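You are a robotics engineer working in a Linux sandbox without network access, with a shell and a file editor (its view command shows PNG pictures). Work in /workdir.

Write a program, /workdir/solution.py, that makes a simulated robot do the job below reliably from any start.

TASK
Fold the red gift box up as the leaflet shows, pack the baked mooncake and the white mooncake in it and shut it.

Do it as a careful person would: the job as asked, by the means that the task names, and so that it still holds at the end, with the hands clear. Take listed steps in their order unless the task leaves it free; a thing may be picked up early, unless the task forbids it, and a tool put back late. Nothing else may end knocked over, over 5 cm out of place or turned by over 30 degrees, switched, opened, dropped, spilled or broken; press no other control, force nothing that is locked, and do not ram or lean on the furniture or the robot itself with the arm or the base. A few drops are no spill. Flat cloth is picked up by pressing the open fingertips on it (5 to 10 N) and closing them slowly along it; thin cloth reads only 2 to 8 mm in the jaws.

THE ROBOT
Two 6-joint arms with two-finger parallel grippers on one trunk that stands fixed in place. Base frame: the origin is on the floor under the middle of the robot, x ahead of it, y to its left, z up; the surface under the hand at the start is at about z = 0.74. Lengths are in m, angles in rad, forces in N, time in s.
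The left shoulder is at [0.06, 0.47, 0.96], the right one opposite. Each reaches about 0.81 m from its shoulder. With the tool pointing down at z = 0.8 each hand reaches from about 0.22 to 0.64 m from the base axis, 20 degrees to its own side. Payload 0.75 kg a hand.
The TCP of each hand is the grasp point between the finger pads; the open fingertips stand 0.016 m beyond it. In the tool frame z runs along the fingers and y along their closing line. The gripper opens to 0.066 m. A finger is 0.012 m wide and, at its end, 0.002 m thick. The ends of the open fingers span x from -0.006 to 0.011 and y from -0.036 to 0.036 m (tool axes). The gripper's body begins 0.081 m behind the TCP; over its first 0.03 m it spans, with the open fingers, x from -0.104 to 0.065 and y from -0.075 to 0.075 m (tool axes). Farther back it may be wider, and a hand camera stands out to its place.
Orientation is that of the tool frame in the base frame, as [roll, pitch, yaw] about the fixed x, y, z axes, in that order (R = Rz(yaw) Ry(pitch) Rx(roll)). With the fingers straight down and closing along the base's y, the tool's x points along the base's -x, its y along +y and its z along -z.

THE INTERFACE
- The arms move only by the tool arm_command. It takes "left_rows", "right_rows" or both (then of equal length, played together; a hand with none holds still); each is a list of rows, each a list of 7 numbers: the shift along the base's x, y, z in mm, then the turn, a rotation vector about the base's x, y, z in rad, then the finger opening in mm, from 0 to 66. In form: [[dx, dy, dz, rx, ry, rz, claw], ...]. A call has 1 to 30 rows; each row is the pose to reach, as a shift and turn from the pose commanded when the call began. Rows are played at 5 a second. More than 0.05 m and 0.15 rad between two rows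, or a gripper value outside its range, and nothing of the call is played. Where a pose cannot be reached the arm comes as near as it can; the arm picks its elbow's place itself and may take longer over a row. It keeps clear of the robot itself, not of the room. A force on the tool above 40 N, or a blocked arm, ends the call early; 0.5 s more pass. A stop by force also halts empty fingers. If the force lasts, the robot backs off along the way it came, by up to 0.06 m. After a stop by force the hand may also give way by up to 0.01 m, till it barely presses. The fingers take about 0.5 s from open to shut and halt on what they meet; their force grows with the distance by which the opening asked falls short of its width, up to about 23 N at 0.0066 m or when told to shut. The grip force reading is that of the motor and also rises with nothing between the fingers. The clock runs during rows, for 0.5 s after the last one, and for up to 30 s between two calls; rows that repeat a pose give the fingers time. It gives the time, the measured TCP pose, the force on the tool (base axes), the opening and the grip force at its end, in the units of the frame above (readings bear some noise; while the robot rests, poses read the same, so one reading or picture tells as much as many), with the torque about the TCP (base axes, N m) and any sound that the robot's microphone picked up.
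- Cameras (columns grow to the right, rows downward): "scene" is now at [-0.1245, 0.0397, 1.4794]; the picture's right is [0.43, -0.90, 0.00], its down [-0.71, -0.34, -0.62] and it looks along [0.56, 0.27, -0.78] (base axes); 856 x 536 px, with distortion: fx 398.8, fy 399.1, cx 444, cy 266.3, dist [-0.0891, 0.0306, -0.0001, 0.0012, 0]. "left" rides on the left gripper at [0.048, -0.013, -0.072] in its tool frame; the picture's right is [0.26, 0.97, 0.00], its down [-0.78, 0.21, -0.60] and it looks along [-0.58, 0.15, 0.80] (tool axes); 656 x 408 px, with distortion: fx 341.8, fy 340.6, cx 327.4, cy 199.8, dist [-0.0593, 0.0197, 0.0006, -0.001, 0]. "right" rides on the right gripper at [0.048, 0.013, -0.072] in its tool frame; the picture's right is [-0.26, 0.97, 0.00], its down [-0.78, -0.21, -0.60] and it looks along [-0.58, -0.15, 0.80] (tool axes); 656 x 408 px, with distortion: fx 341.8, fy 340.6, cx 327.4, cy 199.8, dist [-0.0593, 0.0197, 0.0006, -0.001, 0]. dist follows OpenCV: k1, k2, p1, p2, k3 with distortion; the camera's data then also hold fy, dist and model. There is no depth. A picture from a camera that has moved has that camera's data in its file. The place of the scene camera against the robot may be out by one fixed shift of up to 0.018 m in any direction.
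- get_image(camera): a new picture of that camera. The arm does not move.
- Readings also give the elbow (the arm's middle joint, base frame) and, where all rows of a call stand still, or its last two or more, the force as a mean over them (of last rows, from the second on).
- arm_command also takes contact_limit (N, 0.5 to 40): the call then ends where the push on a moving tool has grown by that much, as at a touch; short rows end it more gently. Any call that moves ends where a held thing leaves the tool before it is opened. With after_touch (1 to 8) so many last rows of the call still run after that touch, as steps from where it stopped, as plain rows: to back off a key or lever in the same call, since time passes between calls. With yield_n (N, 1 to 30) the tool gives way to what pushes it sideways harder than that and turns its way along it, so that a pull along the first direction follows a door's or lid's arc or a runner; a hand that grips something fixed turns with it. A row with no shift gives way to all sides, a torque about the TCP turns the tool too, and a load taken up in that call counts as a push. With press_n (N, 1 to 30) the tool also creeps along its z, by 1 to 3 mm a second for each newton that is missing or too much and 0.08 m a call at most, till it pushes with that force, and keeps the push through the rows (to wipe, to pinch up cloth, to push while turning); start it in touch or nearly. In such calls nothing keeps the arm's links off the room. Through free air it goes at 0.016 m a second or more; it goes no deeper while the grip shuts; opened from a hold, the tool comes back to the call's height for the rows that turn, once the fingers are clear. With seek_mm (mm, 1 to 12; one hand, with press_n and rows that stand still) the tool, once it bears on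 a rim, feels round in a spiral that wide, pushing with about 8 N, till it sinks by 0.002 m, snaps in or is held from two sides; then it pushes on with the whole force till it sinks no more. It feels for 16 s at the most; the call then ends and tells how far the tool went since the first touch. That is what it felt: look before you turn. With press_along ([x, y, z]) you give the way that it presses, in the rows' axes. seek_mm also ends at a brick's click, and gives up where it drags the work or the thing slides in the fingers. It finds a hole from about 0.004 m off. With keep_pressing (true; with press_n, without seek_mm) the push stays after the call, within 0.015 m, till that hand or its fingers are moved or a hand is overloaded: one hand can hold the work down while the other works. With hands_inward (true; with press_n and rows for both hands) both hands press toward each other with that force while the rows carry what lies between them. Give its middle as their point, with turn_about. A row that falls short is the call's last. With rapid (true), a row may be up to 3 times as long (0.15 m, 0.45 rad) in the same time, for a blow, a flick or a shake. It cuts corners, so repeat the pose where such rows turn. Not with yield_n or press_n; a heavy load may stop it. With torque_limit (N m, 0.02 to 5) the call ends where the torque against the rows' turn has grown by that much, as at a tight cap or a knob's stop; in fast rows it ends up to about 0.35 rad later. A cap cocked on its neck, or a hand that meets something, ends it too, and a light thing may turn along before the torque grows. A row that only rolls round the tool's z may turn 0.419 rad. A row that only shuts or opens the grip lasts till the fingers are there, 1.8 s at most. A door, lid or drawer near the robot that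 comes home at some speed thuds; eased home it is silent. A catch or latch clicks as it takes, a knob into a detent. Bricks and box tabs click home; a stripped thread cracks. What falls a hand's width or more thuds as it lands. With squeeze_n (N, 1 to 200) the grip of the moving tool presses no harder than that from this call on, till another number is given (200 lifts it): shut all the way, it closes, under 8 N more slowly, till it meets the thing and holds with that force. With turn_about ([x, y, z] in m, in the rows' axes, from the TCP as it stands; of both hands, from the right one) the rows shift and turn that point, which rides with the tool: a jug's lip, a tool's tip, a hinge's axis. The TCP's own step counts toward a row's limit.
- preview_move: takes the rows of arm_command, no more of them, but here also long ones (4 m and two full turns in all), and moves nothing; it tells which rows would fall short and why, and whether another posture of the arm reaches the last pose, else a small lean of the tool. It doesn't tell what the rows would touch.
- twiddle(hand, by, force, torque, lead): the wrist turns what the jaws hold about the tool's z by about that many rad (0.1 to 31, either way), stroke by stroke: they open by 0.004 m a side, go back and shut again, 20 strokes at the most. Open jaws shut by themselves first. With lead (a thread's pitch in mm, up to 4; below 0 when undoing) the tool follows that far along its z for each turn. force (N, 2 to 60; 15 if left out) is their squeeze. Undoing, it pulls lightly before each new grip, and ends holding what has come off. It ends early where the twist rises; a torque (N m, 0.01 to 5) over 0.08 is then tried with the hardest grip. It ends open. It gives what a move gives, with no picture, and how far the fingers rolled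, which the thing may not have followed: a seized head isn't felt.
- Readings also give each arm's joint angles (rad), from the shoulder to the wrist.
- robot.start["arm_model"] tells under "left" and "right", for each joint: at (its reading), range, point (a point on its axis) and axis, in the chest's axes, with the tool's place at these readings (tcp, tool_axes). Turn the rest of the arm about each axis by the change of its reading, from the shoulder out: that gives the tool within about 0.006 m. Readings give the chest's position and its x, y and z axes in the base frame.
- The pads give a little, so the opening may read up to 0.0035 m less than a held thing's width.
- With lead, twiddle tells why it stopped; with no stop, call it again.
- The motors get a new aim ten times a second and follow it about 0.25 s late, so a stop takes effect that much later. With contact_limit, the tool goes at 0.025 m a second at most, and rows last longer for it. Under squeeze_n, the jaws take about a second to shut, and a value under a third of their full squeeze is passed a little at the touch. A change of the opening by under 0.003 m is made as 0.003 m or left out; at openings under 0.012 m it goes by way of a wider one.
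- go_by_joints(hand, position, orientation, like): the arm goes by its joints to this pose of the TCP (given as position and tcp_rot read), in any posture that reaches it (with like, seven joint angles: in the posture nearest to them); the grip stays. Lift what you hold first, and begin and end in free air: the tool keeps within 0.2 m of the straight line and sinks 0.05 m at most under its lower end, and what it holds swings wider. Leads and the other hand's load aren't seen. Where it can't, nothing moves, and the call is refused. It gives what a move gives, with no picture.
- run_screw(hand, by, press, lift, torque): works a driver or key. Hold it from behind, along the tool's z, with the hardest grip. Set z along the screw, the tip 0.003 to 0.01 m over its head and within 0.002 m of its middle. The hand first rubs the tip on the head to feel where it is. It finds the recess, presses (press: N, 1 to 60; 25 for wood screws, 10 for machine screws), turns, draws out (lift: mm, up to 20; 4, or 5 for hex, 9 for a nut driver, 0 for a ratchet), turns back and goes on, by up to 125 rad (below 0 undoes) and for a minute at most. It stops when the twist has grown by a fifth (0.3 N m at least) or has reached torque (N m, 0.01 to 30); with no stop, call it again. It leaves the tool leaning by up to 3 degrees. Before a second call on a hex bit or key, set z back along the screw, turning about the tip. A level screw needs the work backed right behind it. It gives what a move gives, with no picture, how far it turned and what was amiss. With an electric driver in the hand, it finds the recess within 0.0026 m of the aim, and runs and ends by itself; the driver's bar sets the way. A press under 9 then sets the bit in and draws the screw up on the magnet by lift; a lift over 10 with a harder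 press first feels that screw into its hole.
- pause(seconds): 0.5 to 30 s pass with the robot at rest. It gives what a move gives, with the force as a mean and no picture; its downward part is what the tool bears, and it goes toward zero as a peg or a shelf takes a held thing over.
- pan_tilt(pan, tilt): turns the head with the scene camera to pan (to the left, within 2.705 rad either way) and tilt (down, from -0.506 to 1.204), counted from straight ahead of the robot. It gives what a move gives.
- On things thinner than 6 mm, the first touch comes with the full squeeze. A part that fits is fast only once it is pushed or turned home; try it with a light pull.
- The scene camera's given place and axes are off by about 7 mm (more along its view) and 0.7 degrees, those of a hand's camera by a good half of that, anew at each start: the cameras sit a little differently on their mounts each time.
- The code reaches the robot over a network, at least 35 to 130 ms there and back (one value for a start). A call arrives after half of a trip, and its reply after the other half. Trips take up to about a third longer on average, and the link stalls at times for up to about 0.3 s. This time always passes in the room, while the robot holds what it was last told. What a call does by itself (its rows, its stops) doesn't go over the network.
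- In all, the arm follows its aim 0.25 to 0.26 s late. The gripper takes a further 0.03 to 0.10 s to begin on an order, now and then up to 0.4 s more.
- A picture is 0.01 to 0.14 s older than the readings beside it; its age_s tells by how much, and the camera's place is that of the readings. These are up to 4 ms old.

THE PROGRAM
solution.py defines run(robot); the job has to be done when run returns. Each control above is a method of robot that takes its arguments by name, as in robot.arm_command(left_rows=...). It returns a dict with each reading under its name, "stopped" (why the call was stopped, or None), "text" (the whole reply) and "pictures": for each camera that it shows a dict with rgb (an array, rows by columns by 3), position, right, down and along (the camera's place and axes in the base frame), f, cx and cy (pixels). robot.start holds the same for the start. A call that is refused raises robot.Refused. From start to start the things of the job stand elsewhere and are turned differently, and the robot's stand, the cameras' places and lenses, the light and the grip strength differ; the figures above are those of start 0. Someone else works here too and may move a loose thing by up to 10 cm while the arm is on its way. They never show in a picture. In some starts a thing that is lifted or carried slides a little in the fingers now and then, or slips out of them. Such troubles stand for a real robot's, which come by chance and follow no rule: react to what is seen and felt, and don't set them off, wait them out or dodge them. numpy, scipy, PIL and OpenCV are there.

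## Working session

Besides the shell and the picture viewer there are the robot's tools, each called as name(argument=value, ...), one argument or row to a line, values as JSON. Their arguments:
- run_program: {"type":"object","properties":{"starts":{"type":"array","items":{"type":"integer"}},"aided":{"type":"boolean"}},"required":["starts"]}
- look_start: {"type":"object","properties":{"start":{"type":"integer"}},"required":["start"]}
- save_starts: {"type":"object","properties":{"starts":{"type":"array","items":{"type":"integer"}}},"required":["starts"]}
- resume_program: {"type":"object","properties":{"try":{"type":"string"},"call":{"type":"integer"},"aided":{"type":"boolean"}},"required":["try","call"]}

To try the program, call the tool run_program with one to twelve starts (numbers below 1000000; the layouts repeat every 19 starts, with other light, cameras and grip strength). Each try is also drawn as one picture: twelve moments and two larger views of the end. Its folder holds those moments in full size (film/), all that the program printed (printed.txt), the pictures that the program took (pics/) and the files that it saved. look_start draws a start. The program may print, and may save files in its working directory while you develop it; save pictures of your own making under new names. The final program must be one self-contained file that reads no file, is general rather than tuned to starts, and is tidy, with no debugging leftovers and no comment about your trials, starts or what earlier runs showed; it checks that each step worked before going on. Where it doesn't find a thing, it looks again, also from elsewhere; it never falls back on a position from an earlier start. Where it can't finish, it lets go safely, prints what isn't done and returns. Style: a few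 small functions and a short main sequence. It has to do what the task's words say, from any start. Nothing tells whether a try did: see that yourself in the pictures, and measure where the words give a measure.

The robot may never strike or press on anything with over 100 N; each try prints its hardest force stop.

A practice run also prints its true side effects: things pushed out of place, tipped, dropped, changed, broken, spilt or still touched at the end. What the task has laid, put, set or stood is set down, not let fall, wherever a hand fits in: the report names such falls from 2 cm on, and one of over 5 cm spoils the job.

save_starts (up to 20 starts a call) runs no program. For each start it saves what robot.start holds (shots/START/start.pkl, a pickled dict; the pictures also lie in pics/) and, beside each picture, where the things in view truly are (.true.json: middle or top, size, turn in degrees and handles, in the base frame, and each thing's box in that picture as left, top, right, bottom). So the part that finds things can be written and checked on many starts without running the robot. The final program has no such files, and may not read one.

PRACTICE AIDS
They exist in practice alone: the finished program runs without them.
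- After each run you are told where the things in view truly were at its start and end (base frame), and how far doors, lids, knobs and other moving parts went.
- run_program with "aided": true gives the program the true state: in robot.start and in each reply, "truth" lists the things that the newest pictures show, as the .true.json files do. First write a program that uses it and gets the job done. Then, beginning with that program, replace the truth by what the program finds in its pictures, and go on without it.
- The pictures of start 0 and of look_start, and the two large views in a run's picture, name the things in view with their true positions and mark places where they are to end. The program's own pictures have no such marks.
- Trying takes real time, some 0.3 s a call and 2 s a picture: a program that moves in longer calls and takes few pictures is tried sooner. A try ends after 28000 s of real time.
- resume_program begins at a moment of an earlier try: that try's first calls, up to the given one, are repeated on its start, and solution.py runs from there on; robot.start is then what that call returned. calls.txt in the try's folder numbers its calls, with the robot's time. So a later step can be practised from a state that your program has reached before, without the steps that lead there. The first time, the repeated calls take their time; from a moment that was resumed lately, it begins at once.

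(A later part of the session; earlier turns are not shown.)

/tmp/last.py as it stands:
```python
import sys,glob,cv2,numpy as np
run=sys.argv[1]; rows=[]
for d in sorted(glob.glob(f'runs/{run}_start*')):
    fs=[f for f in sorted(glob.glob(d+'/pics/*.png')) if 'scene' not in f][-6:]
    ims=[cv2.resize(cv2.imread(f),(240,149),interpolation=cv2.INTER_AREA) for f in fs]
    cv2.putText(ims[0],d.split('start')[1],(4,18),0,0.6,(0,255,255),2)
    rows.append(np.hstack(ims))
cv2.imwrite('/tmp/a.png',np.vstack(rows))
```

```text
truly, parts that move: red gift box lid flap turns from 90 (shut) to 0 (open) degrees: -0 at the start, -0 to 110.6 on the way, 85.7 at the end; red gift box front wall turns from 90 (shut) to 0 (open) degrees: -0 at the start, -0.2 to 90.5 on the way, 89.4 at the end; red gift box wall top turns from 90 (shut) to 0 (open) degrees: -0 at the start, -0 to 98 on the way, 87.9 at the end; red gift box inner wall turns from 90 (shut) to 0 (open) degrees: -0 at the start, -1.3 to 109.3 on the way, 91.3 at the end; red gift box right front ear turns from 90 (shut) to 0 (open) degrees: -0 at the start, -77.1 to 164.4 on the way, 89.6 at the end; red gift box left lid wing turns from 90 (shut) to 0 (open) degrees: 0 at the start, 0 to 166.1 on the way, 95.4 at the end; red gift box right side turns from 90 (shut) to 0 (open) degrees: -0 at the start, -0 to 160.6 on the way, 90.1 at the end; red gift box lid turns from 90 (shut) to 0 (open) degrees: -0 at the start, -1.4 to 94 on the way, 94 at the end

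start 115: the program ran to its end; ended at 1495 s after 729 calls; force stops 0; side effects: none; picture: runs/122_start115/film.png
truly, at the start (base frame, m): red gift box middle [0.438, 0.278, 0.741], turned -101.0 degrees; baked mooncake middle [0.492, 0.054, 0.755], turned 72.0 degrees; red gift box inside top [0.44, 0.277, 0.743], turned -101.0 degrees; white mooncake middle [0.375, 0.058, 0.755], turned -150.0 degrees; red gift box left front ear middle [0.383, 0.398, 0.741], turned to -0.0 degrees (shut 90.0, open 0.0); red gift box left side middle [0.459, 0.383, 0.741], turned to -0.0 degrees (shut 90.0, open 0.0); red gift box wall top middle [0.334, 0.298, 0.741], turned to -0.0 degrees (shut 90.0, open 0.0); red gift box front wall middle [0.362, 0.293, 0.741], turned to -0.0 degrees (shut 90.0, open 0.0); red gift box inner wall middle [0.306, 0.304, 0.741], turned to -0.0 degrees (shut 90.0, open 0.0); red gift box left back ear middle [0.534, 0.368, 0.741], turned to 0.0 degrees (shut 90.0, open 0.0); red gift box back wall middle [0.514, 0.263, 0.741], turned to -0.0 degrees (shut 90.0, open 0.0); red gift box right front ear middle [0.341, 0.188, 0.741], turned to -0.0 degrees (shut 90.0, open 0.0); gift box leaflet middle [0.58, 0.666, 0.873], turned -94.0 degrees; red gift box left lid wing middle [0.605, 0.341, 0.741], turned to 0.0 degrees (shut 90.0, open 0.0); red gift box right side middle [0.417, 0.172, 0.741], turned to -0.0 degrees (shut 90.0, open 0.0); red gift box lid middle [0.585, 0.249, 0.741], turned to -0.0 degrees (shut 90.0, open 0.0)
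truly, at the end (base frame, m): red gift box middle [0.403, -0.07, 0.741], turned 0.0 degrees; red gift box wall top middle [0.403, -0.119, 0.793], turned to 90.0 degrees (shut 90.0, open 0.0); red gift box front wall middle [0.403, -0.122, 0.767], turned to 89.4 degrees (shut 90.0, open 0.0); red gift box inner wall middle [0.403, -0.115, 0.767], turned to 89.2 degrees (shut 90.0, open 0.0); red gift box lid flap middle [0.403, -0.11, 0.765], turned to 83.7 degrees (shut 90.0, open 0.0); red gift box left side middle [0.322, -0.07, 0.767], turned to 90.4 degrees (shut 90.0, open 0.0); red gift box left lid wing middle [0.327, -0.065, 0.772], turned to 94.2 degrees (shut 90.0, open 0.0); red gift box lid middle [0.403, -0.063, 0.789], turned to 95.9 degrees (shut 90.0, open 0.0); red gift box left back ear middle [0.35, -0.022, 0.767], turned to 90.0 degrees (shut 90.0, open 0.0); red gift box right lid wing middle [0.478, -0.064, 0.772], turned to 96.3 degrees (shut 90.0, open 0.0); red gift box back wall middle [0.403, -0.018, 0.767], turned to 87.8 degrees (shut 90.0, open 0.0); red gift box right side middle [0.484, -0.07, 0.767], turned to 90.4 degrees (shut 90.0, open 0.0); red gift box right back ear middle [0.456, -0.022, 0.767], turned to 89.9 degrees (shut 90.0, open 0.0); gift box leaflet middle [0.58, 0.666, 0.873], turned -94.0 degrees
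truly, parts that move: red gift box left front ear turns from 90 (shut) to 0 (open) degrees: -0 at the start, -68.1 to 165.3 on the way, 89.6 at the end; red gift box left side turns from 90 (shut) to 0 (open) degrees: -0 at the start, -0 to 157.8 on the way, 90.4 at the end; red gift box wall top turns from 90 (shut) to 0 (open) degrees: -0 at the start, -0.1 to 98.2 on the way, 90 at the end; red gift box front wall turns from 90 (shut) to 0 (open) degrees: -0 at the start, -0.3 to 90.6 on the way, 89.4 at the end; red gift box inner wall turns from 90 (shut) to 0 (open) degrees: -0 at the start, -1.4 to 109.2 on the way, 89.2 at the end; red gift box left back ear turns from 90 (shut) to 0 (open) degrees: 0 at the start, -68.1 to 165 on the way, 90 at the end; red gift box back wall turns from 90 (shut) to 0 (open) degrees: -0 at the start, -0.1 to 90.6 on the way, 87.8 at the end; red gift box right front ear turns from 90 (shut) to 0 (open) degrees: -0 at the start, -69.5 to 167.2 on the way, 89.6 at the end

start 116: the program ran to its end; ended at 1442 s after 713 calls; force stops 0; side effects: none; picture: runs/122_start116/film.png
truly, at the start (base frame, m): red gift box middle [0.37, 0.329, 0.741], turned 56.0 degrees; baked mooncake middle [0.439, -0.107, 0.755], turned -16.0 degrees; red gift box inside top [0.369, 0.33, 0.743], turned 56.0 degrees; white mooncake middle [0.292, 0.063, 0.755], turned -56.0 degrees; red gift box right back ear middle [0.366, 0.461, 0.741], turned to 0.0 degrees (shut 90.0, open 0.0); red gift box right side middle [0.43, 0.418, 0.741], turned to -0.0 degrees (shut 90.0, open 0.0); red gift box right lid wing middle [0.297, 0.492, 0.741], turned to 0.0 degrees (shut 90.0, open 0.0); red gift box back wall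 middle [0.306, 0.372, 0.741], turned to -0.0 degrees (shut 90.0, open 0.0); red gift box lid middle [0.246, 0.412, 0.741], turned to -0.0 degrees (shut 90.0, open 0.0); red gift box right front ear middle [0.494, 0.375, 0.741], turned to -0.0 degrees (shut 90.0, open 0.0); red gift box front wall middle [0.434, 0.286, 0.741], turned to -0.0 degrees (shut 90.0, open 0.0); red gift box left front ear middle [0.375, 0.197, 0.741], turned to -0.0 degrees (shut 90.0, open 0.0); red gift box lid flap middle [0.19, 0.45, 0.741], turned to -0.0 degrees (shut 90.0, open 0.0); red gift box wall top middle [0.458, 0.27, 0.741], turned to -0.0 degrees (shut 90.0, open 0.0); red gift box left back ear middle [0.247, 0.283, 0.741], turned to 0.0 degrees (shut 90.0, open 0.0); red gift box left side middle [0.31, 0.24, 0.741], turned to -0.0 degrees (shut 90.0, open 0.0)
truly, at the end (base frame, m): red gift box middle [0.393, -0.061, 0.741], turned 2.0 degrees; red gift box wall top middle [0.395, -0.109, 0.793], turned to 88.0 degrees (shut 90.0, open 0.0); red gift box front wall middle [0.395, -0.112, 0.767], turned to 89.4 degrees (shut 90.0, open 0.0); red gift box inner wall middle [0.395, -0.105, 0.768], turned to 91.2 degrees (shut 90.0, open 0.0); red gift box lid flap middle [0.395, -0.101, 0.771], turned to 87.1 degrees (shut 90.0, open 0.0); red gift box left lid wing middle [0.318, -0.058, 0.775], turned to 94.6 degrees (shut 90.0, open 0.0); red gift box left side middle [0.312, -0.063, 0.767], turned to 90.4 degrees (shut 90.0, open 0.0); red gift box lid middle [0.393, -0.053, 0.792], turned to 92.6 degrees (shut 90.0, open 0.0); red gift box left back ear middle [0.339, -0.014, 0.767], turned to 89.5 degrees (shut 90.0, open 0.0); red gift box right lid wing middle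 [0.469, -0.053, 0.775], turned to 95.3 degrees (shut 90.0, open 0.0); red gift box right side middle [0.475, -0.058, 0.767], turned to 90.3 degrees (shut 90.0, open 0.0); red gift box back wall middle [0.392, -0.008, 0.767], turned to 87.5 degrees (shut 90.0, open 0.0); red gift box right back ear middle [0.444, -0.01, 0.767], turned to 89.5 degrees (shut 90.0, open 0.0); altar set leaflet middle [0.592, -0.13, 0.873], turned 90.0 degrees; gift box leaflet middle [0.601, 0.626, 0.873], turned -90.0 degrees
truly, parts that move: red gift box right back ear turns from 90 (shut) to 0 (open) degrees: 0 at the start, -77.5 to 167.5 on the way, 89.5 at the end; red gift box right side turns from 90 (shut) to 0 (open) degrees: -0 at the start, -0 to 160.7 on the way, 90.3 at the end; red gift box right lid wing turns from 90 (shut) to 0 (open) degrees: 0 at the start, 0 to 168.1 on the way, 95.3 at the end; red gift box back wall turns from 90 (shut) to 0 (open) degrees: -0 at the start, -0.1 to 90.5 on the way, 87.5 at the end; red gift box lid turns from 90 (shut) to 0 (open) degrees: -0 at the start, -1.7 to 92.6 on the way, 92.6 at the end; red gift box right front ear turns from 90 (shut) to 0 (open) degrees: -0 at the start, -77.5 to 166.1 on the way, 89.6 at the end; red gift box front wall turns from 90 (shut) to 0 (open) degrees: -0 at the start, -0.2 to 90.5 on the way, 89.4 at the end; red gift box left front ear turns from 90 (shut) to 0 (open) degrees: -0 at the start, -65.9 to 167.2 on the way, 89.6 at the end

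start 117: the program ran to its end; ended at 1945 s after 886 calls; force stops 2, the hardest at 40 N; side effects: none; picture: runs/122_start117/film.png
truly, at the start (base frame, m): red gift box middle [0.429, 0.227, 0.741], turned -102.0 degrees; baked mooncake middle [0.336, 0.006, 0.755], turned 37.0 degrees; red gift box inside top [0.431, 0.227, 0.743], turned -102.0 degrees; white mooncake middle [0.435, -0.06, 0.755], turned 73.0 degrees; red gift box left front ear middle [0.375, 0.347, 0.741], turned to -0.0 degrees (shut 90.0, open 0.0); red gift box wall top middle [0.325, 0.248, 0.741], turned to -0.0 degrees (shut 90.0, open 0.0); red gift box front wall middle [0.353, 0.243, 0.741], turned to -0.0 degrees (shut 90.0, open 0.0); red gift box inner wall middle [0.297, 0.254, 0.741], turned to -0.0 degrees (shut 90.0, open 0.0); red gift box left side middle [0.451, 0.332, 0.741], turned to -0.0 degrees (shut 90.0, open 0.0); red gift box right front ear middle [0.331, 0.138, 0.741], turned to -0.0 degrees (shut 90.0, open 0.0); red gift box left back ear middle [0.526, 0.316, 0.741], turned to 0.0 degrees (shut 90.0, open 0.0); red gift box back wall middle [0.505, 0.211, 0.741], turned to -0.0 degrees (shut 90.0, open 0.0); red gift box right side middle [0.407, 0.122, 0.741], turned to -0.0 degrees (shut 90.0, open 0.0); red gift box right back ear middle [0.482, 0.107, 0.741], turned to 0.0 degrees (shut 90.0, open 0.0); red gift box left lid wing middle [0.597, 0.289, 0.741], turned to 0.0 degrees (shut 90.0, open 0.0); red gift box lid middle [0.575, 0.197, 0.741], turned to -0.0 degrees (shut 90.0, open 0.0)
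truly, at the end (base frame, m): red gift box middle [0.41, -0.072, 0.741], turned 1.0 degrees; red gift box wall top middle [0.411, -0.12, 0.793], turned to 90.0 degrees (shut 90.0, open 0.0); red gift box front wall middle [0.411, -0.124, 0.767], turned to 89.4 degrees (shut 90.0, open 0.0); red gift box inner wall middle [0.411, -0.117, 0.767], turned to 89.2 degrees (shut 90.0, open 0.0); red gift box lid flap middle [0.411, -0.112, 0.768], turned to 85.2 degrees (shut 90.0, open 0.0); red gift box left side middle [0.329, -0.073, 0.767], turned to 90.4 degrees (shut 90.0, open 0.0); red gift box left lid wing middle [0.335, -0.068, 0.773], turned to 96.5 degrees (shut 90.0, open 0.0); red gift box lid middle [0.41, -0.065, 0.791], turned to 94.5 degrees (shut 90.0, open 0.0); red gift box left back ear middle [0.356, -0.024, 0.767], turned to 89.5 degrees (shut 90.0, open 0.0); red gift box back wall middle [0.409, -0.019, 0.767], turned to 87.7 degrees (shut 90.0, open 0.0); red gift box right lid wing middle [0.485, -0.065, 0.773], turned to 97.3 degrees (shut 90.0, open 0.0); red gift box right side middle [0.491, -0.071, 0.767], turned to 90.4 degrees (shut 90.0, open 0.0); red gift box right back ear middle [0.462, -0.023, 0.767], turned to 89.5 degrees (shut 90.0, open 0.0); altar set leaflet middle [0.641, -0.18, 0.873], turned 90.0 degrees; gift box leaflet middle [0.628, 0.58, 0.873], turned -92.0 degrees
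truly, parts that move: red gift box left front ear turns from 90 (shut) to 0 (open) degrees: -0 at the start, -69.9 to 163.8 on the way, 89.6 at the end; red gift box wall top turns from 90 (shut) to 0 (open) degrees: -0 at the start, -0.1 to 98.4 on the way, 90 at the end; red gift box front wall turns from 90 (shut) to 0 (open) degrees: -0 at the start, -0.3 to 90.6 on the way, 89.4 at the end; red gift box inner wall turns from 90 (shut) to 0 (open) degrees: -0 at the start, -1.3 to 109.5 on the way, 89.2 at the end; red gift box left side turns from 90 (shut) to 0 (open) degrees: -0 at the start, -0 to 159.1 on the way, 90.4 at the end; red gift box right front ear turns from 90 (shut) to 0 (open) degrees: -0 at the start, -77 to 164.2 on the way, 89.6 at the end; red gift box left back ear turns from 90 (shut) to 0 (open) degrees: 0 at the start, -72.5 to 164 on the way, 89.5 at the end; red gift box back wall turns from 90 (shut) to 0 (open) degrees: -0 at the start, -0.2 to 90.7 on the way, 87.7 at the end

start 118: the program ran to its end; ended at 1368 s after 665 calls; force stops 0; side effects: none; picture: runs/122_start118/film.png
truly, at the start (base frame, m): red gift box middle [0.488, 0.297, 0.741], turned -77.0 degrees; baked mooncake middle [0.398, -0.089, 0.755], turned -83.0 degrees; red gift box inside top [0.489, 0.298, 0.743], turned -77.0 degrees; white mooncake middle [0.396, 0.07, 0.755], turned 85.0 degrees; red gift box right front ear middle [0.436, 0.176, 0.741], turned to -0.0 degrees (shut 90.0, open 0.0); red gift box inner wall middle [0.356, 0.267, 0.741], turned to -0.0 degrees (shut 90.0, open 0.0); red gift box wall top middle [0.384, 0.273, 0.741], turned to -0.0 degrees (shut 90.0, open 0.0); red gift box front wall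 middle [0.412, 0.28, 0.741], turned to -0.0 degrees (shut 90.0, open 0.0); red gift box left front ear middle [0.388, 0.384, 0.741], turned to -0.0 degrees (shut 90.0, open 0.0); red gift box right side middle [0.512, 0.193, 0.741], turned to -0.0 degrees (shut 90.0, open 0.0); red gift box left side middle [0.463, 0.402, 0.741], turned to -0.0 degrees (shut 90.0, open 0.0); altar set leaflet middle [0.691, -0.03, 0.873], turned 90.0 degrees; red gift box back wall middle [0.563, 0.315, 0.741], turned to -0.0 degrees (shut 90.0, open 0.0); red gift box left back ear middle [0.538, 0.419, 0.741], turned to 0.0 degrees (shut 90.0, open 0.0); red gift box right back ear middle [0.587, 0.211, 0.741], turned to 0.0 degrees (shut 90.0, open 0.0); red gift box lid middle [0.633, 0.331, 0.741], turned to -0.0 degrees (shut 90.0, open 0.0)
truly, at the end (base frame, m): red gift box middle [0.409, -0.066, 0.741], turned 1.0 degrees; red gift box inside top [0.409, -0.064, 0.743], turned 1.0 degrees; red gift box wall top middle [0.41, -0.114, 0.793], turned to 89.5 degrees (shut 90.0, open 0.0); red gift box front wall middle [0.41, -0.118, 0.767], turned to 89.4 degrees (shut 90.0, open 0.0); red gift box inner wall middle [0.41, -0.111, 0.767], turned to 89.7 degrees (shut 90.0, open 0.0); red gift box lid flap middle [0.41, -0.106, 0.771], turned to 86.9 degrees (shut 90.0, open 0.0); red gift box left side middle [0.328, -0.067, 0.767], turned to 90.4 degrees (shut 90.0, open 0.0); red gift box left lid wing middle [0.334, -0.062, 0.775], turned to 93.8 degrees (shut 90.0, open 0.0); red gift box lid middle [0.409, -0.059, 0.792], turned to 92.8 degrees (shut 90.0, open 0.0); red gift box left back ear middle [0.356, -0.018, 0.767], turned to 89.5 degrees (shut 90.0, open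 0.0); red gift box right lid wing middle [0.485, -0.06, 0.775], turned to 95.8 degrees (shut 90.0, open 0.0); red gift box back wall middle [0.409, -0.013, 0.767], turned to 87.6 degrees (shut 90.0, open 0.0); red gift box right side middle [0.491, -0.065, 0.767], turned to 90.4 degrees (shut 90.0, open 0.0); red gift box right back ear middle [0.461, -0.017, 0.767], turned to 89.5 degrees (shut 90.0, open 0.0)
truly, parts that move: red gift box right front ear turns from 90 (shut) to 0 (open) degrees: -0 at the start, -68.6 to 167.7 on the way, 89.6 at the end; red gift box inner wall turns from 90 (shut) to 0 (open) degrees: -0 at the start, -1.2 to 109.9 on the way, 89.7 at the end; red gift box wall top turns from 90 (shut) to 0 (open) degrees: -0 at the start, -0.1 to 98.3 on the way, 89.5 at the end; red gift box front wall turns from 90 (shut) to 0 (open) degrees: -0 at the start, -0.3 to 90.6 on the way, 89.4 at the end; red gift box left front ear turns from 90 (shut) to 0 (open) degrees: -0 at the start, -70.4 to 163.7 on the way, 89.6 at the end; red gift box right side turns from 90 (shut) to 0 (open) degrees: -0 at the start, -0 to 157.9 on the way, 90.4 at the end; red gift box left side turns from 90 (shut) to 0 (open) degrees: -0 at the start, -0 to 158.9 on the way, 90.4 at the end; red gift box back wall turns from 90 (shut) to 0 (open) degrees: -0 at the start, -0.2 to 90.5 on the way, 87.6 at the end

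start 119: the program ran to its end; ended at 1574 s after 752 calls; force stops 0; side effects: none; picture: runs/122_start119/film.png
truly, at the start (base frame, m): red gift box middle [0.353, 0.338, 0.741], turned -92.0 degrees; baked mooncake middle [0.35, 0.093, 0.755], turned -165.0 degrees; red gift box inside top [0.355, 0.338, 0.743], turned -92.0 degrees; white mooncake middle [0.372, -0.036, 0.755], turned -83.0 degrees; red gift box left front ear middle [0.279, 0.448, 0.741], turned to -0.0 degrees (shut 90.0, open 0.0); red gift box left side middle [0.356, 0.445, 0.741], turned to -0.0 degrees (shut 90.0, open 0.0); red gift box front wall middle [0.276, 0.341, 0.741], turned to -0.0 degrees (shut 90.0, open 0.0); red gift box wall top middle [0.247, 0.342, 0.741], turned to -0.0 degrees (shut 90.0, open 0.0); red gift box left back ear middle [0.433, 0.443, 0.741], turned to 0.0 degrees (shut 90.0, open 0.0); red gift box inner wall middle [0.218, 0.343, 0.741], turned to -0.0 degrees (shut 90.0, open 0.0); red gift box right front ear middle [0.272, 0.234, 0.741], turned to -0.0 degrees (shut 90.0, open 0.0); red gift box right side middle [0.349, 0.231, 0.741], turned to -0.0 degrees (shut 90.0, open 0.0); red gift box back wall middle [0.43, 0.336, 0.741], turned to -0.0 degrees (shut 90.0, open 0.0); red gift box right back ear middle [0.426, 0.229, 0.741], turned to 0.0 degrees (shut 90.0, open 0.0); red gift box left lid wing middle [0.508, 0.428, 0.741], turned to 0.0 degrees (shut 90.0, open 0.0); red gift box lid middle [0.502, 0.333, 0.741], turned to -0.0 degrees (shut 90.0, open 0.0)
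truly, at the end (base frame, m): red gift box middle [0.385, -0.076, 0.741], turned -1.0 degrees; red gift box wall top middle [0.384, -0.124, 0.793], turned to 88.4 degrees (shut 90.0, open 0.0); red gift box front wall middle [0.384, -0.127, 0.767], turned to 89.4 degrees (shut 90.0, open 0.0); red gift box inner wall middle [0.384, -0.12, 0.768], turned to 90.8 degrees (shut 90.0, open 0.0); red gift box lid flap middle [0.384, -0.116, 0.766], turned to 84.1 degrees (shut 90.0, open 0.0); red gift box left side middle [0.303, -0.074, 0.767], turned to 90.5 degrees (shut 90.0, open 0.0); red gift box left lid wing middle [0.309, -0.069, 0.772], turned to 93.1 degrees (shut 90.0, open 0.0); red gift box lid middle [0.385, -0.069, 0.79], turned to 95.6 degrees (shut 90.0, open 0.0); red gift box left back ear middle [0.333, -0.026, 0.767], turned to 89.5 degrees (shut 90.0, open 0.0); red gift box right lid wing middle [0.459, -0.071, 0.772], turned to 97.8 degrees (shut 90.0, open 0.0); red gift box right side middle [0.466, -0.077, 0.767], turned to 90.5 degrees (shut 90.0, open 0.0); red gift box back wall middle [0.385, -0.023, 0.767], turned to 87.7 degrees (shut 90.0, open 0.0); red gift box right back ear middle [0.438, -0.028, 0.767], turned to 89.5 degrees (shut 90.0, open 0.0); altar set leaflet middle [0.592, -0.08, 0.873], turned 90.0 degrees; gift box leaflet middle [0.599, 0.68, 0.873], turned -90.0 degrees
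truly, parts that move: red gift box left front ear turns from 90 (shut) to 0 (open) degrees: -0 at the start, -74.9 to 163.2 on the way, 89.6 at the end; red gift box left side turns from 90 (shut) to 0 (open) degrees: -0 at the start, -0 to 159.9 on the way, 90.5 at the end; red gift box front wall turns from 90 (shut) to 0 (open) degrees: -0 at the start, -0.2 to 90.6 on the way, 89.4 at the end; red gift box wall top turns from 90 (shut) to 0 (open) degrees: -0 at the start, -0.1 to 98.4 on the way, 88.4 at the end; red gift box left back ear turns from 90 (shut) to 0 (open) degrees: 0 at the start, -74.9 to 161.6 on the way, 89.5 at the end; red gift box inner wall turns from 90 (shut) to 0 (open) degrees: -0 at the start, -1.5 to 109.7 on the way, 90.8 at the end; red gift box right front ear turns from 90 (shut) to 0 (open) degrees: -0 at the start, -75.2 to 165.3 on the way, 89.6 at the end; red gift box right side turns from 90 (shut) to 0 (open) degrees: -0 at the start, -0 to 160 on the way, 90.5 at the end

start 120: the program ran to its end; ended at 1467 s after 688 calls; force stops 0; side effects: none; picture: runs/122_start120/film.png
truly, at the start (base frame, m): red gift box middle [0.396, 0.261, 0.741], turned 78.0 degrees; baked mooncake middle [0.351, 0.107, 0.755], turned -108.0 degrees; red gift box inside top [0.394, 0.261, 0.743], turned 78.0 degrees; white mooncake middle [0.43, -0.065, 0.755], turned 90.0 degrees; red gift box left side middle [0.374, 0.156, 0.741], turned to -0.0 degrees (shut 90.0, open 0.0); red gift box left front ear middle [0.45, 0.14, 0.741], turned to -0.0 degrees (shut 90.0, open 0.0); red gift box left back ear middle [0.299, 0.172, 0.741], turned to 0.0 degrees (shut 90.0, open 0.0); red gift box back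 wall middle [0.32, 0.277, 0.741], turned to -0.0 degrees (shut 90.0, open 0.0); red gift box right back ear middle [0.342, 0.381, 0.741], turned to 0.0 degrees (shut 90.0, open 0.0); red gift box lid middle [0.249, 0.291, 0.741], turned to -0.0 degrees (shut 90.0, open 0.0); red gift box right side middle [0.417, 0.366, 0.741], turned to -0.0 degrees (shut 90.0, open 0.0); red gift box right lid wing middle [0.266, 0.384, 0.741], turned to 0.0 degrees (shut 90.0, open 0.0); red gift box front wall middle [0.471, 0.245, 0.741], turned to -0.0 degrees (shut 90.0, open 0.0); red gift box left lid wing middle [0.228, 0.199, 0.741], turned to 0.0 degrees (shut 90.0, open 0.0); red gift box right front ear middle [0.493, 0.35, 0.741], turned to -0.0 degrees (shut 90.0, open 0.0); red gift box wall top middle [0.5, 0.24, 0.741], turned to -0.0 degrees (shut 90.0, open 0.0)
truly, at the end (base frame, m): red gift box middle [0.4, -0.08, 0.741], turned 1.0 degrees; red gift box wall top middle [0.401, -0.129, 0.793], turned to 81.0 degrees (shut 90.0, open 0.0); red gift box front wall middle [0.401, -0.132, 0.767], turned to 89.5 degrees (shut 90.0, open 0.0); red gift box inner wall middle [0.401, -0.125, 0.768], turned to 98.1 degrees (shut 90.0, open 0.0); red gift box lid flap middle [0.401, -0.12, 0.769], turned to 85.9 degrees (shut 90.0, open 0.0); red gift box left side middle [0.319, -0.081, 0.767], turned to 90.4 degrees (shut 90.0, open 0.0); red gift box left lid wing middle [0.324, -0.076, 0.774], turned to 93.1 degrees (shut 90.0, open 0.0); red gift box lid middle [0.4, -0.073, 0.791], turned to 93.8 degrees (shut 90.0, open 0.0); red gift box left back ear middle [0.347, -0.032, 0.767], turned to 89.5 degrees (shut 90.0, open 0.0); red gift box right lid wing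 middle [0.475, -0.074, 0.774], turned to 98.0 degrees (shut 90.0, open 0.0); red gift box back wall middle [0.399, -0.027, 0.767], turned to 87.6 degrees (shut 90.0, open 0.0); red gift box right side middle [0.482, -0.079, 0.767], turned to 90.4 degrees (shut 90.0, open 0.0); red gift box right back ear middle [0.452, -0.031, 0.767], turned to 89.5 degrees (shut 90.0, open 0.0); altar set leaflet middle [0.641, -0.08, 0.873], turned 90.0 degrees
truly, parts that move: red gift box left side turns from 90 (shut) to 0 (open) degrees: -0 at the start, -0 to 159.4 on the way, 90.4 at the end; red gift box left front ear turns from 90 (shut) to 0 (open) degrees: -0 at the start, -73.4 to 168.1 on the way, 89.6 at the end; red gift box left back ear turns from 90 (shut) to 0 (open) degrees: 0 at the start, -73.4 to 166.3 on the way, 89.5 at the end; red gift box back wall turns from 90 (shut) to 0 (open) degrees: -0 at the start, -0.4 to 90.5 on the way, 87.6 at the end; red gift box right back ear turns from 90 (shut) to 0 (open) degrees: 0 at the start, -64.4 to 165.6 on the way, 89.5 at the end; red gift box lid turns from 90 (shut) to 0 (open) degrees: -0 at the start, -0.7 to 93.8 on the way, 93.8 at the end; red gift box right side turns from 90 (shut) to 0 (open) degrees: -0 at the start, -0 to 158.6 on the way, 90.4 at the end; red gift box right lid wing turns from 90 (shut) to 0 (open) degrees: 0 at the start, 0 to 172 on the way, 98 at the end

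start 121: the program ran to its end; ended at 1445 s after 680 calls; force stops 0; side effects: none; picture: runs/122_start121/film.png
truly, at the start (base frame, m): red gift box middle [0.469, 0.355, 0.741], turned -105.0 degrees; baked mooncake middle [0.485, 0.03, 0.755], turned -172.0 degrees; red gift box inside top [0.47, 0.354, 0.743], turned -105.0 degrees; white mooncake middle [0.378, -0.022, 0.755], turned 160.0 degrees; red gift box inner wall middle [0.339, 0.391, 0.741], turned to -0.0 degrees (shut 90.0, open 0.0); red gift box wall top middle [0.366, 0.383, 0.741], turned to -0.0 degrees (shut 90.0, open 0.0); red gift box front wall middle [0.394, 0.376, 0.741], turned to -0.0 degrees (shut 90.0, open 0.0); red gift box right front ear middle [0.365, 0.272, 0.741], turned to -0.0 degrees (shut 90.0, open 0.0); red gift box right side middle [0.44, 0.252, 0.741], turned to -0.0 degrees (shut 90.0, open 0.0); red gift box left front ear middle [0.422, 0.479, 0.741], turned to -0.0 degrees (shut 90.0, open 0.0); red gift box left side middle [0.497, 0.458, 0.741], turned to -0.0 degrees (shut 90.0, open 0.0); red gift box back wall middle [0.543, 0.334, 0.741], turned to -0.0 degrees (shut 90.0, open 0.0); red gift box right back ear middle [0.514, 0.231, 0.741], turned to 0.0 degrees (shut 90.0, open 0.0); red gift box left back ear middle [0.571, 0.438, 0.741], turned to 0.0 degrees (shut 90.0, open 0.0); red gift box lid middle [0.612, 0.315, 0.741], turned to -0.0 degrees (shut 90.0, open 0.0); red gift box right lid wing middle [0.589, 0.223, 0.741], turned to 0.0 degrees (shut 90.0, open 0.0)
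truly, at the end (base frame, m): red gift box middle [0.411, -0.072, 0.741], turned 1.0 degrees; red gift box wall top middle [0.411, -0.12, 0.793], turned to 80.7 degrees (shut 90.0, open 0.0); red gift box front wall middle [0.411, -0.124, 0.767], turned to 89.5 degrees (shut 90.0, open 0.0); red gift box inner wall middle [0.411, -0.117, 0.768], turned to 98.4 degrees (shut 90.0, open 0.0); red gift box lid flap middle [0.411, -0.112, 0.768], turned to 85.5 degrees (shut 90.0, open 0.0); red gift box left side middle [0.329, -0.073, 0.767], turned to 90.4 degrees (shut 90.0, open 0.0); red gift box left lid wing middle [0.334, -0.068, 0.773], turned to 92.7 degrees (shut 90.0, open 0.0); red gift box lid middle [0.41, -0.065, 0.791], turned to 94.3 degrees (shut 90.0, open 0.0); red gift box left back ear middle [0.357, -0.024, 0.767], turned to 89.6 degrees (shut 90.0, open 0.0); red gift box right lid wing middle [0.485, -0.065, 0.773], turned to 96.7 degrees (shut 90.0, open 0.0); red gift box back wall middle [0.41, -0.019, 0.767], turned to 87.7 degrees (shut 90.0, open 0.0); red gift box right side middle [0.492, -0.071, 0.767], turned to 90.4 degrees (shut 90.0, open 0.0); red gift box right back ear middle [0.462, -0.023, 0.767], turned to 89.5 degrees (shut 90.0, open 0.0)
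truly, parts that move: red gift box inner wall turns from 90 (shut) to 0 (open) degrees: -0 at the start, -1.8 to 109 on the way, 98.4 at the end; red gift box wall top turns from 90 (shut) to 0 (open) degrees: -0 at the start, -0 to 98.2 on the way, 80.7 at the end; red gift box front wall turns from 90 (shut) to 0 (open) degrees: -0 at the start, -0.7 to 90.6 on the way, 89.5 at the end; red gift box right front ear turns from 90 (shut) to 0 (open) degrees: -0 at the start, -70.3 to 167.2 on the way, 89.6 at the end; red gift box right side turns from 90 (shut) to 0 (open) degrees: -0 at the start, -0.1 to 158.4 on the way, 90.4 at the end; red gift box left front ear turns from 90 (shut) to 0 (open) degrees: -0 at the start, -69.7 to 163.9 on the way, 89.6 at the end; red gift box left side turns from 90 (shut) to 0 (open) degrees: -0 at the start, -0 to 158.2 on the way, 90.4 at the end; red gift box back wall turns from 90 (shut) to 0 (open) degrees: -0 at the start, -0.8 to 90.5 on the way, 87.7 at the end

start 122: the program ran to its end; ended at 1462 s after 727 calls; force stops 0; side effects: none; picture: runs/122_start122/film.png
truly, at the start (base frame, m): red gift box middle [0.427, 0.29, 0.741], turned -62.0 degrees; baked mooncake middle [0.453, 0.065, 0.755], turned -141.0 degrees; red gift box inside top [0.429, 0.291, 0.743], turned -62.0 degrees; white mooncake middle [0.368, -0.044, 0.755], turned -163.0 degrees; red gift box left side middle [0.377, 0.384, 0.741], turned to -0.0 degrees (shut 90.0, open 0.0); red gift box left front ear middle [0.308, 0.348, 0.741], turned to -0.0 degrees (shut 90.0, open 0.0); red gift box left back ear middle [0.444, 0.42, 0.741], turned to 0.0 degrees (shut 90.0, open 0.0); red gift box front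 wall middle [0.359, 0.254, 0.741], turned to -0.0 degrees (shut 90.0, open 0.0); red gift box wall top middle [0.333, 0.24, 0.741], turned to -0.0 degrees (shut 90.0, open 0.0); red gift box left lid wing middle [0.516, 0.445, 0.741], turned to 0.0 degrees (shut 90.0, open 0.0); red gift box back wall middle [0.495, 0.326, 0.741], turned to -0.0 degrees (shut 90.0, open 0.0); red gift box inner wall middle [0.308, 0.227, 0.741], turned to -0.0 degrees (shut 90.0, open 0.0); red gift box lid middle [0.559, 0.36, 0.741], turned to -0.0 degrees (shut 90.0, open 0.0); red gift box right side middle [0.478, 0.195, 0.741], turned to -0.0 degrees (shut 90.0, open 0.0); red gift box right front ear middle [0.409, 0.159, 0.741], turned to -0.0 degrees (shut 90.0, open 0.0); red gift box right back ear middle [0.545, 0.232, 0.741], turned to 0.0 degrees (shut 90.0, open 0.0)
truly, at the end (base frame, m): red gift box middle [0.405, -0.063, 0.741], turned 3.0 degrees; red gift box wall top middle [0.407, -0.111, 0.792], turned to 90.7 degrees (shut 90.0, open 0.0); red gift box front wall middle [0.407, -0.115, 0.767], turned to 89.4 degrees (shut 90.0, open 0.0); red gift box inner wall middle [0.407, -0.108, 0.767], turned to 88.5 degrees (shut 90.0, open 0.0); red gift box lid flap middle [0.407, -0.103, 0.77], turned to 86.4 degrees (shut 90.0, open 0.0); red gift box left side middle [0.324, -0.067, 0.767], turned to 90.4 degrees (shut 90.0, open 0.0); red gift box left lid wing middle [0.329, -0.061, 0.774], turned to 93.7 degrees (shut 90.0, open 0.0); red gift box lid middle [0.405, -0.056, 0.792], turned to 93.3 degrees (shut 90.0, open 0.0); red gift box left back ear middle [0.35, -0.017, 0.767], turned to 89.5 degrees (shut 90.0, open 0.0); red gift box right lid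 wing middle [0.48, -0.055, 0.774], turned to 95.5 degrees (shut 90.0, open 0.0); red gift box back wall middle [0.403, -0.01, 0.767], turned to 87.6 degrees (shut 90.0, open 0.0); red gift box right side middle [0.486, -0.059, 0.767], turned to 90.4 degrees (shut 90.0, open 0.0)
truly, parts that move: red gift box left side turns from 90 (shut) to 0 (open) degrees: -0 at the start, -0 to 159.3 on the way, 90.4 at the end; red gift box left front ear turns from 90 (shut) to 0 (open) degrees: -0 at the start, -73 to 167.7 on the way, 89.6 at the end; red gift box left back ear turns from 90 (shut) to 0 (open) degrees: 0 at the start, -73 to 164.1 on the way, 89.5 at the end; red gift box front wall turns from 90 (shut) to 0 (open) degrees: -0 at the start, -0.2 to 90.6 on the way, 89.4 at the end; red gift box wall top turns from 90 (shut) to 0 (open) degrees: -0 at the start, -0 to 98.3 on the way, 90.7 at the end; red gift box left lid wing turns from 90 (shut) to 0 (open) degrees: 0 at the start, 0 to 165.2 on the way, 93.7 at the end; red gift box back wall turns from 90 (shut) to 0 (open) degrees: -0 at the start, -0.1 to 90.6 on the way, 87.6 at the end; red gift box inner wall turns from 90 (shut) to 0 (open) degrees: -0 at the start, -1.4 to 109.3 on the way, 88.5 at the end

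start 123: the program ran to its end; ended at 1647 s after 786 calls; force stops 0; side effects: none; picture: runs/122_start123/film.png
truly, at the start (base frame, m): red gift box middle [0.409, 0.222, 0.741], turned 85.0 degrees; baked mooncake middle [0.407, -0.109, 0.755], turned -19.0 degrees; red gift box inside top [0.408, 0.222, 0.743], turned 85.0 degrees; white mooncake middle [0.473, 0.053, 0.755], turned 23.0 degrees; red gift box right side middle [0.419, 0.329, 0.741], turned to -0.0 degrees (shut 90.0, open 0.0); red gift box right front ear middle [0.496, 0.322, 0.741], turned to -0.0 degrees (shut 90.0, open 0.0); red gift box right back ear middle [0.342, 0.335, 0.741], turned to 0.0 degrees (shut 90.0, open 0.0); red gift box front wall middle [0.486, 0.215, 0.741], turned to -0.0 degrees (shut 90.0, open 0.0); red gift box back wall middle [0.332, 0.229, 0.741], turned to -0.0 degrees (shut 90.0, open 0.0); red gift box wall top middle [0.515, 0.213, 0.741], turned to -0.0 degrees (shut 90.0, open 0.0); red gift box right lid wing middle [0.266, 0.329, 0.741], turned to 0.0 degrees (shut 90.0, open 0.0); red gift box inner wall middle [0.543, 0.21, 0.741], turned to -0.0 degrees (shut 90.0, open 0.0); red gift box lid middle [0.261, 0.235, 0.741], turned to -0.0 degrees (shut 90.0, open 0.0); red gift box left side middle [0.4, 0.115, 0.741], turned to -0.0 degrees (shut 90.0, open 0.0); red gift box left front ear middle [0.477, 0.109, 0.741], turned to -0.0 degrees (shut 90.0, open 0.0); red gift box left back ear middle [0.324, 0.122, 0.741], turned to 0.0 degrees (shut 90.0, open 0.0)
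truly, at the end (base frame, m): red gift box middle [0.398, -0.074, 0.741], turned 0.0 degrees; red gift box wall top middle [0.398, -0.123, 0.793], turned to 86.1 degrees (shut 90.0, open 0.0); red gift box front wall middle [0.398, -0.126, 0.767], turned to 89.5 degrees (shut 90.0, open 0.0); red gift box inner wall middle [0.398, -0.119, 0.768], turned to 93.1 degrees (shut 90.0, open 0.0); red gift box lid flap middle [0.398, -0.115, 0.766], turned to 84.0 degrees (shut 90.0, open 0.0); red gift box left side middle [0.317, -0.074, 0.767], turned to 90.5 degrees (shut 90.0, open 0.0); red gift box left lid wing middle [0.322, -0.068, 0.772], turned to 94.3 degrees (shut 90.0, open 0.0); red gift box lid middle [0.398, -0.067, 0.79], turned to 95.7 degrees (shut 90.0, open 0.0); red gift box left back ear middle [0.345, -0.026, 0.767], turned to 89.5 degrees (shut 90.0, open 0.0); red gift box back wall middle [0.398, -0.022, 0.767], turned to 87.8 degrees (shut 90.0, open 0.0); red gift box right lid wing middle [0.473, -0.069, 0.772], turned to 97.0 degrees (shut 90.0, open 0.0); red gift box right side middle [0.479, -0.075, 0.767], turned to 90.4 degrees (shut 90.0, open 0.0); red gift box right back ear middle [0.451, -0.026, 0.767], turned to 89.5 degrees (shut 90.0, open 0.0); altar set leaflet middle [0.641, -0.08, 0.873], turned 90.0 degrees
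truly, parts that move: red gift box right side turns from 90 (shut) to 0 (open) degrees: -0 at the start, -0 to 158 on the way, 90.4 at the end; red gift box right front ear turns from 90 (shut) to 0 (open) degrees: -0 at the start, -68.9 to 168.2 on the way, 89.6 at the end; red gift box right back ear turns from 90 (shut) to 0 (open) degrees: 0 at the start, -63.3 to 165.7 on the way, 89.5 at the end; red gift box front wall turns from 90 (shut) to 0 (open) degrees: -0 at the start, -0.2 to 90.6 on the way, 89.5 at the end; red gift box back wall turns from 90 (shut) to 0 (open) degrees: -0 at the start, -0.3 to 90.5 on the way, 87.8 at the end; red gift box wall top turns from 90 (shut) to 0 (open) degrees: -0 at the start, -0.1 to 98.4 on the way, 86.1 at the end; red gift box right lid wing turns from 90 (shut) to 0 (open) degrees: 0 at the start, 0 to 172 on the way, 97 at the end; red gift box inner wall turns from 90 (shut) to 0 (open) degrees: -0 at the start, -1.5 to 109.1 on the way, 93.1 at the end
```

```bash
cd /workdir; cmp solution.py final_122.py && echo same; for i in $(seq 112 123); do echo "$i: printed=[$(head -3 runs/122_start$i/printed.txt)] $(ls runs/122_start$i/pics | grep 'scene.png' | tr '\n' ' ')"; done; sed -i 's/(262,163)/(240,149)/' /tmp/last.py; python3 /tmp/last.py 122
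```

```text
same
112: printed=[] 000_scene.png 003_scene.png 
113: printed=[] 000_scene.png 003_scene.png 469_scene.png 512_scene.png 555_scene.png 
114: printed=[] 000_scene.png 003_scene.png 804_scene.png 
115: printed=[] 000_scene.png 003_scene.png 
116: printed=[] 000_scene.png 003_scene.png 
117: printed=[] 000_scene.png 003_scene.png 475_scene.png 503_scene.png 862_scene.png 
118: printed=[] 000_scene.png 003_scene.png 
119: printed=[] 000_scene.png 003_scene.png 
120: printed=[] 000_scene.png 003_scene.png 
121: printed=[] 000_scene.png 003_scene.png 
122: printed=[] 000_scene.png 003_scene.png 692_scene.png 
123: printed=[] 000_scene.png 003_scene.png 
```

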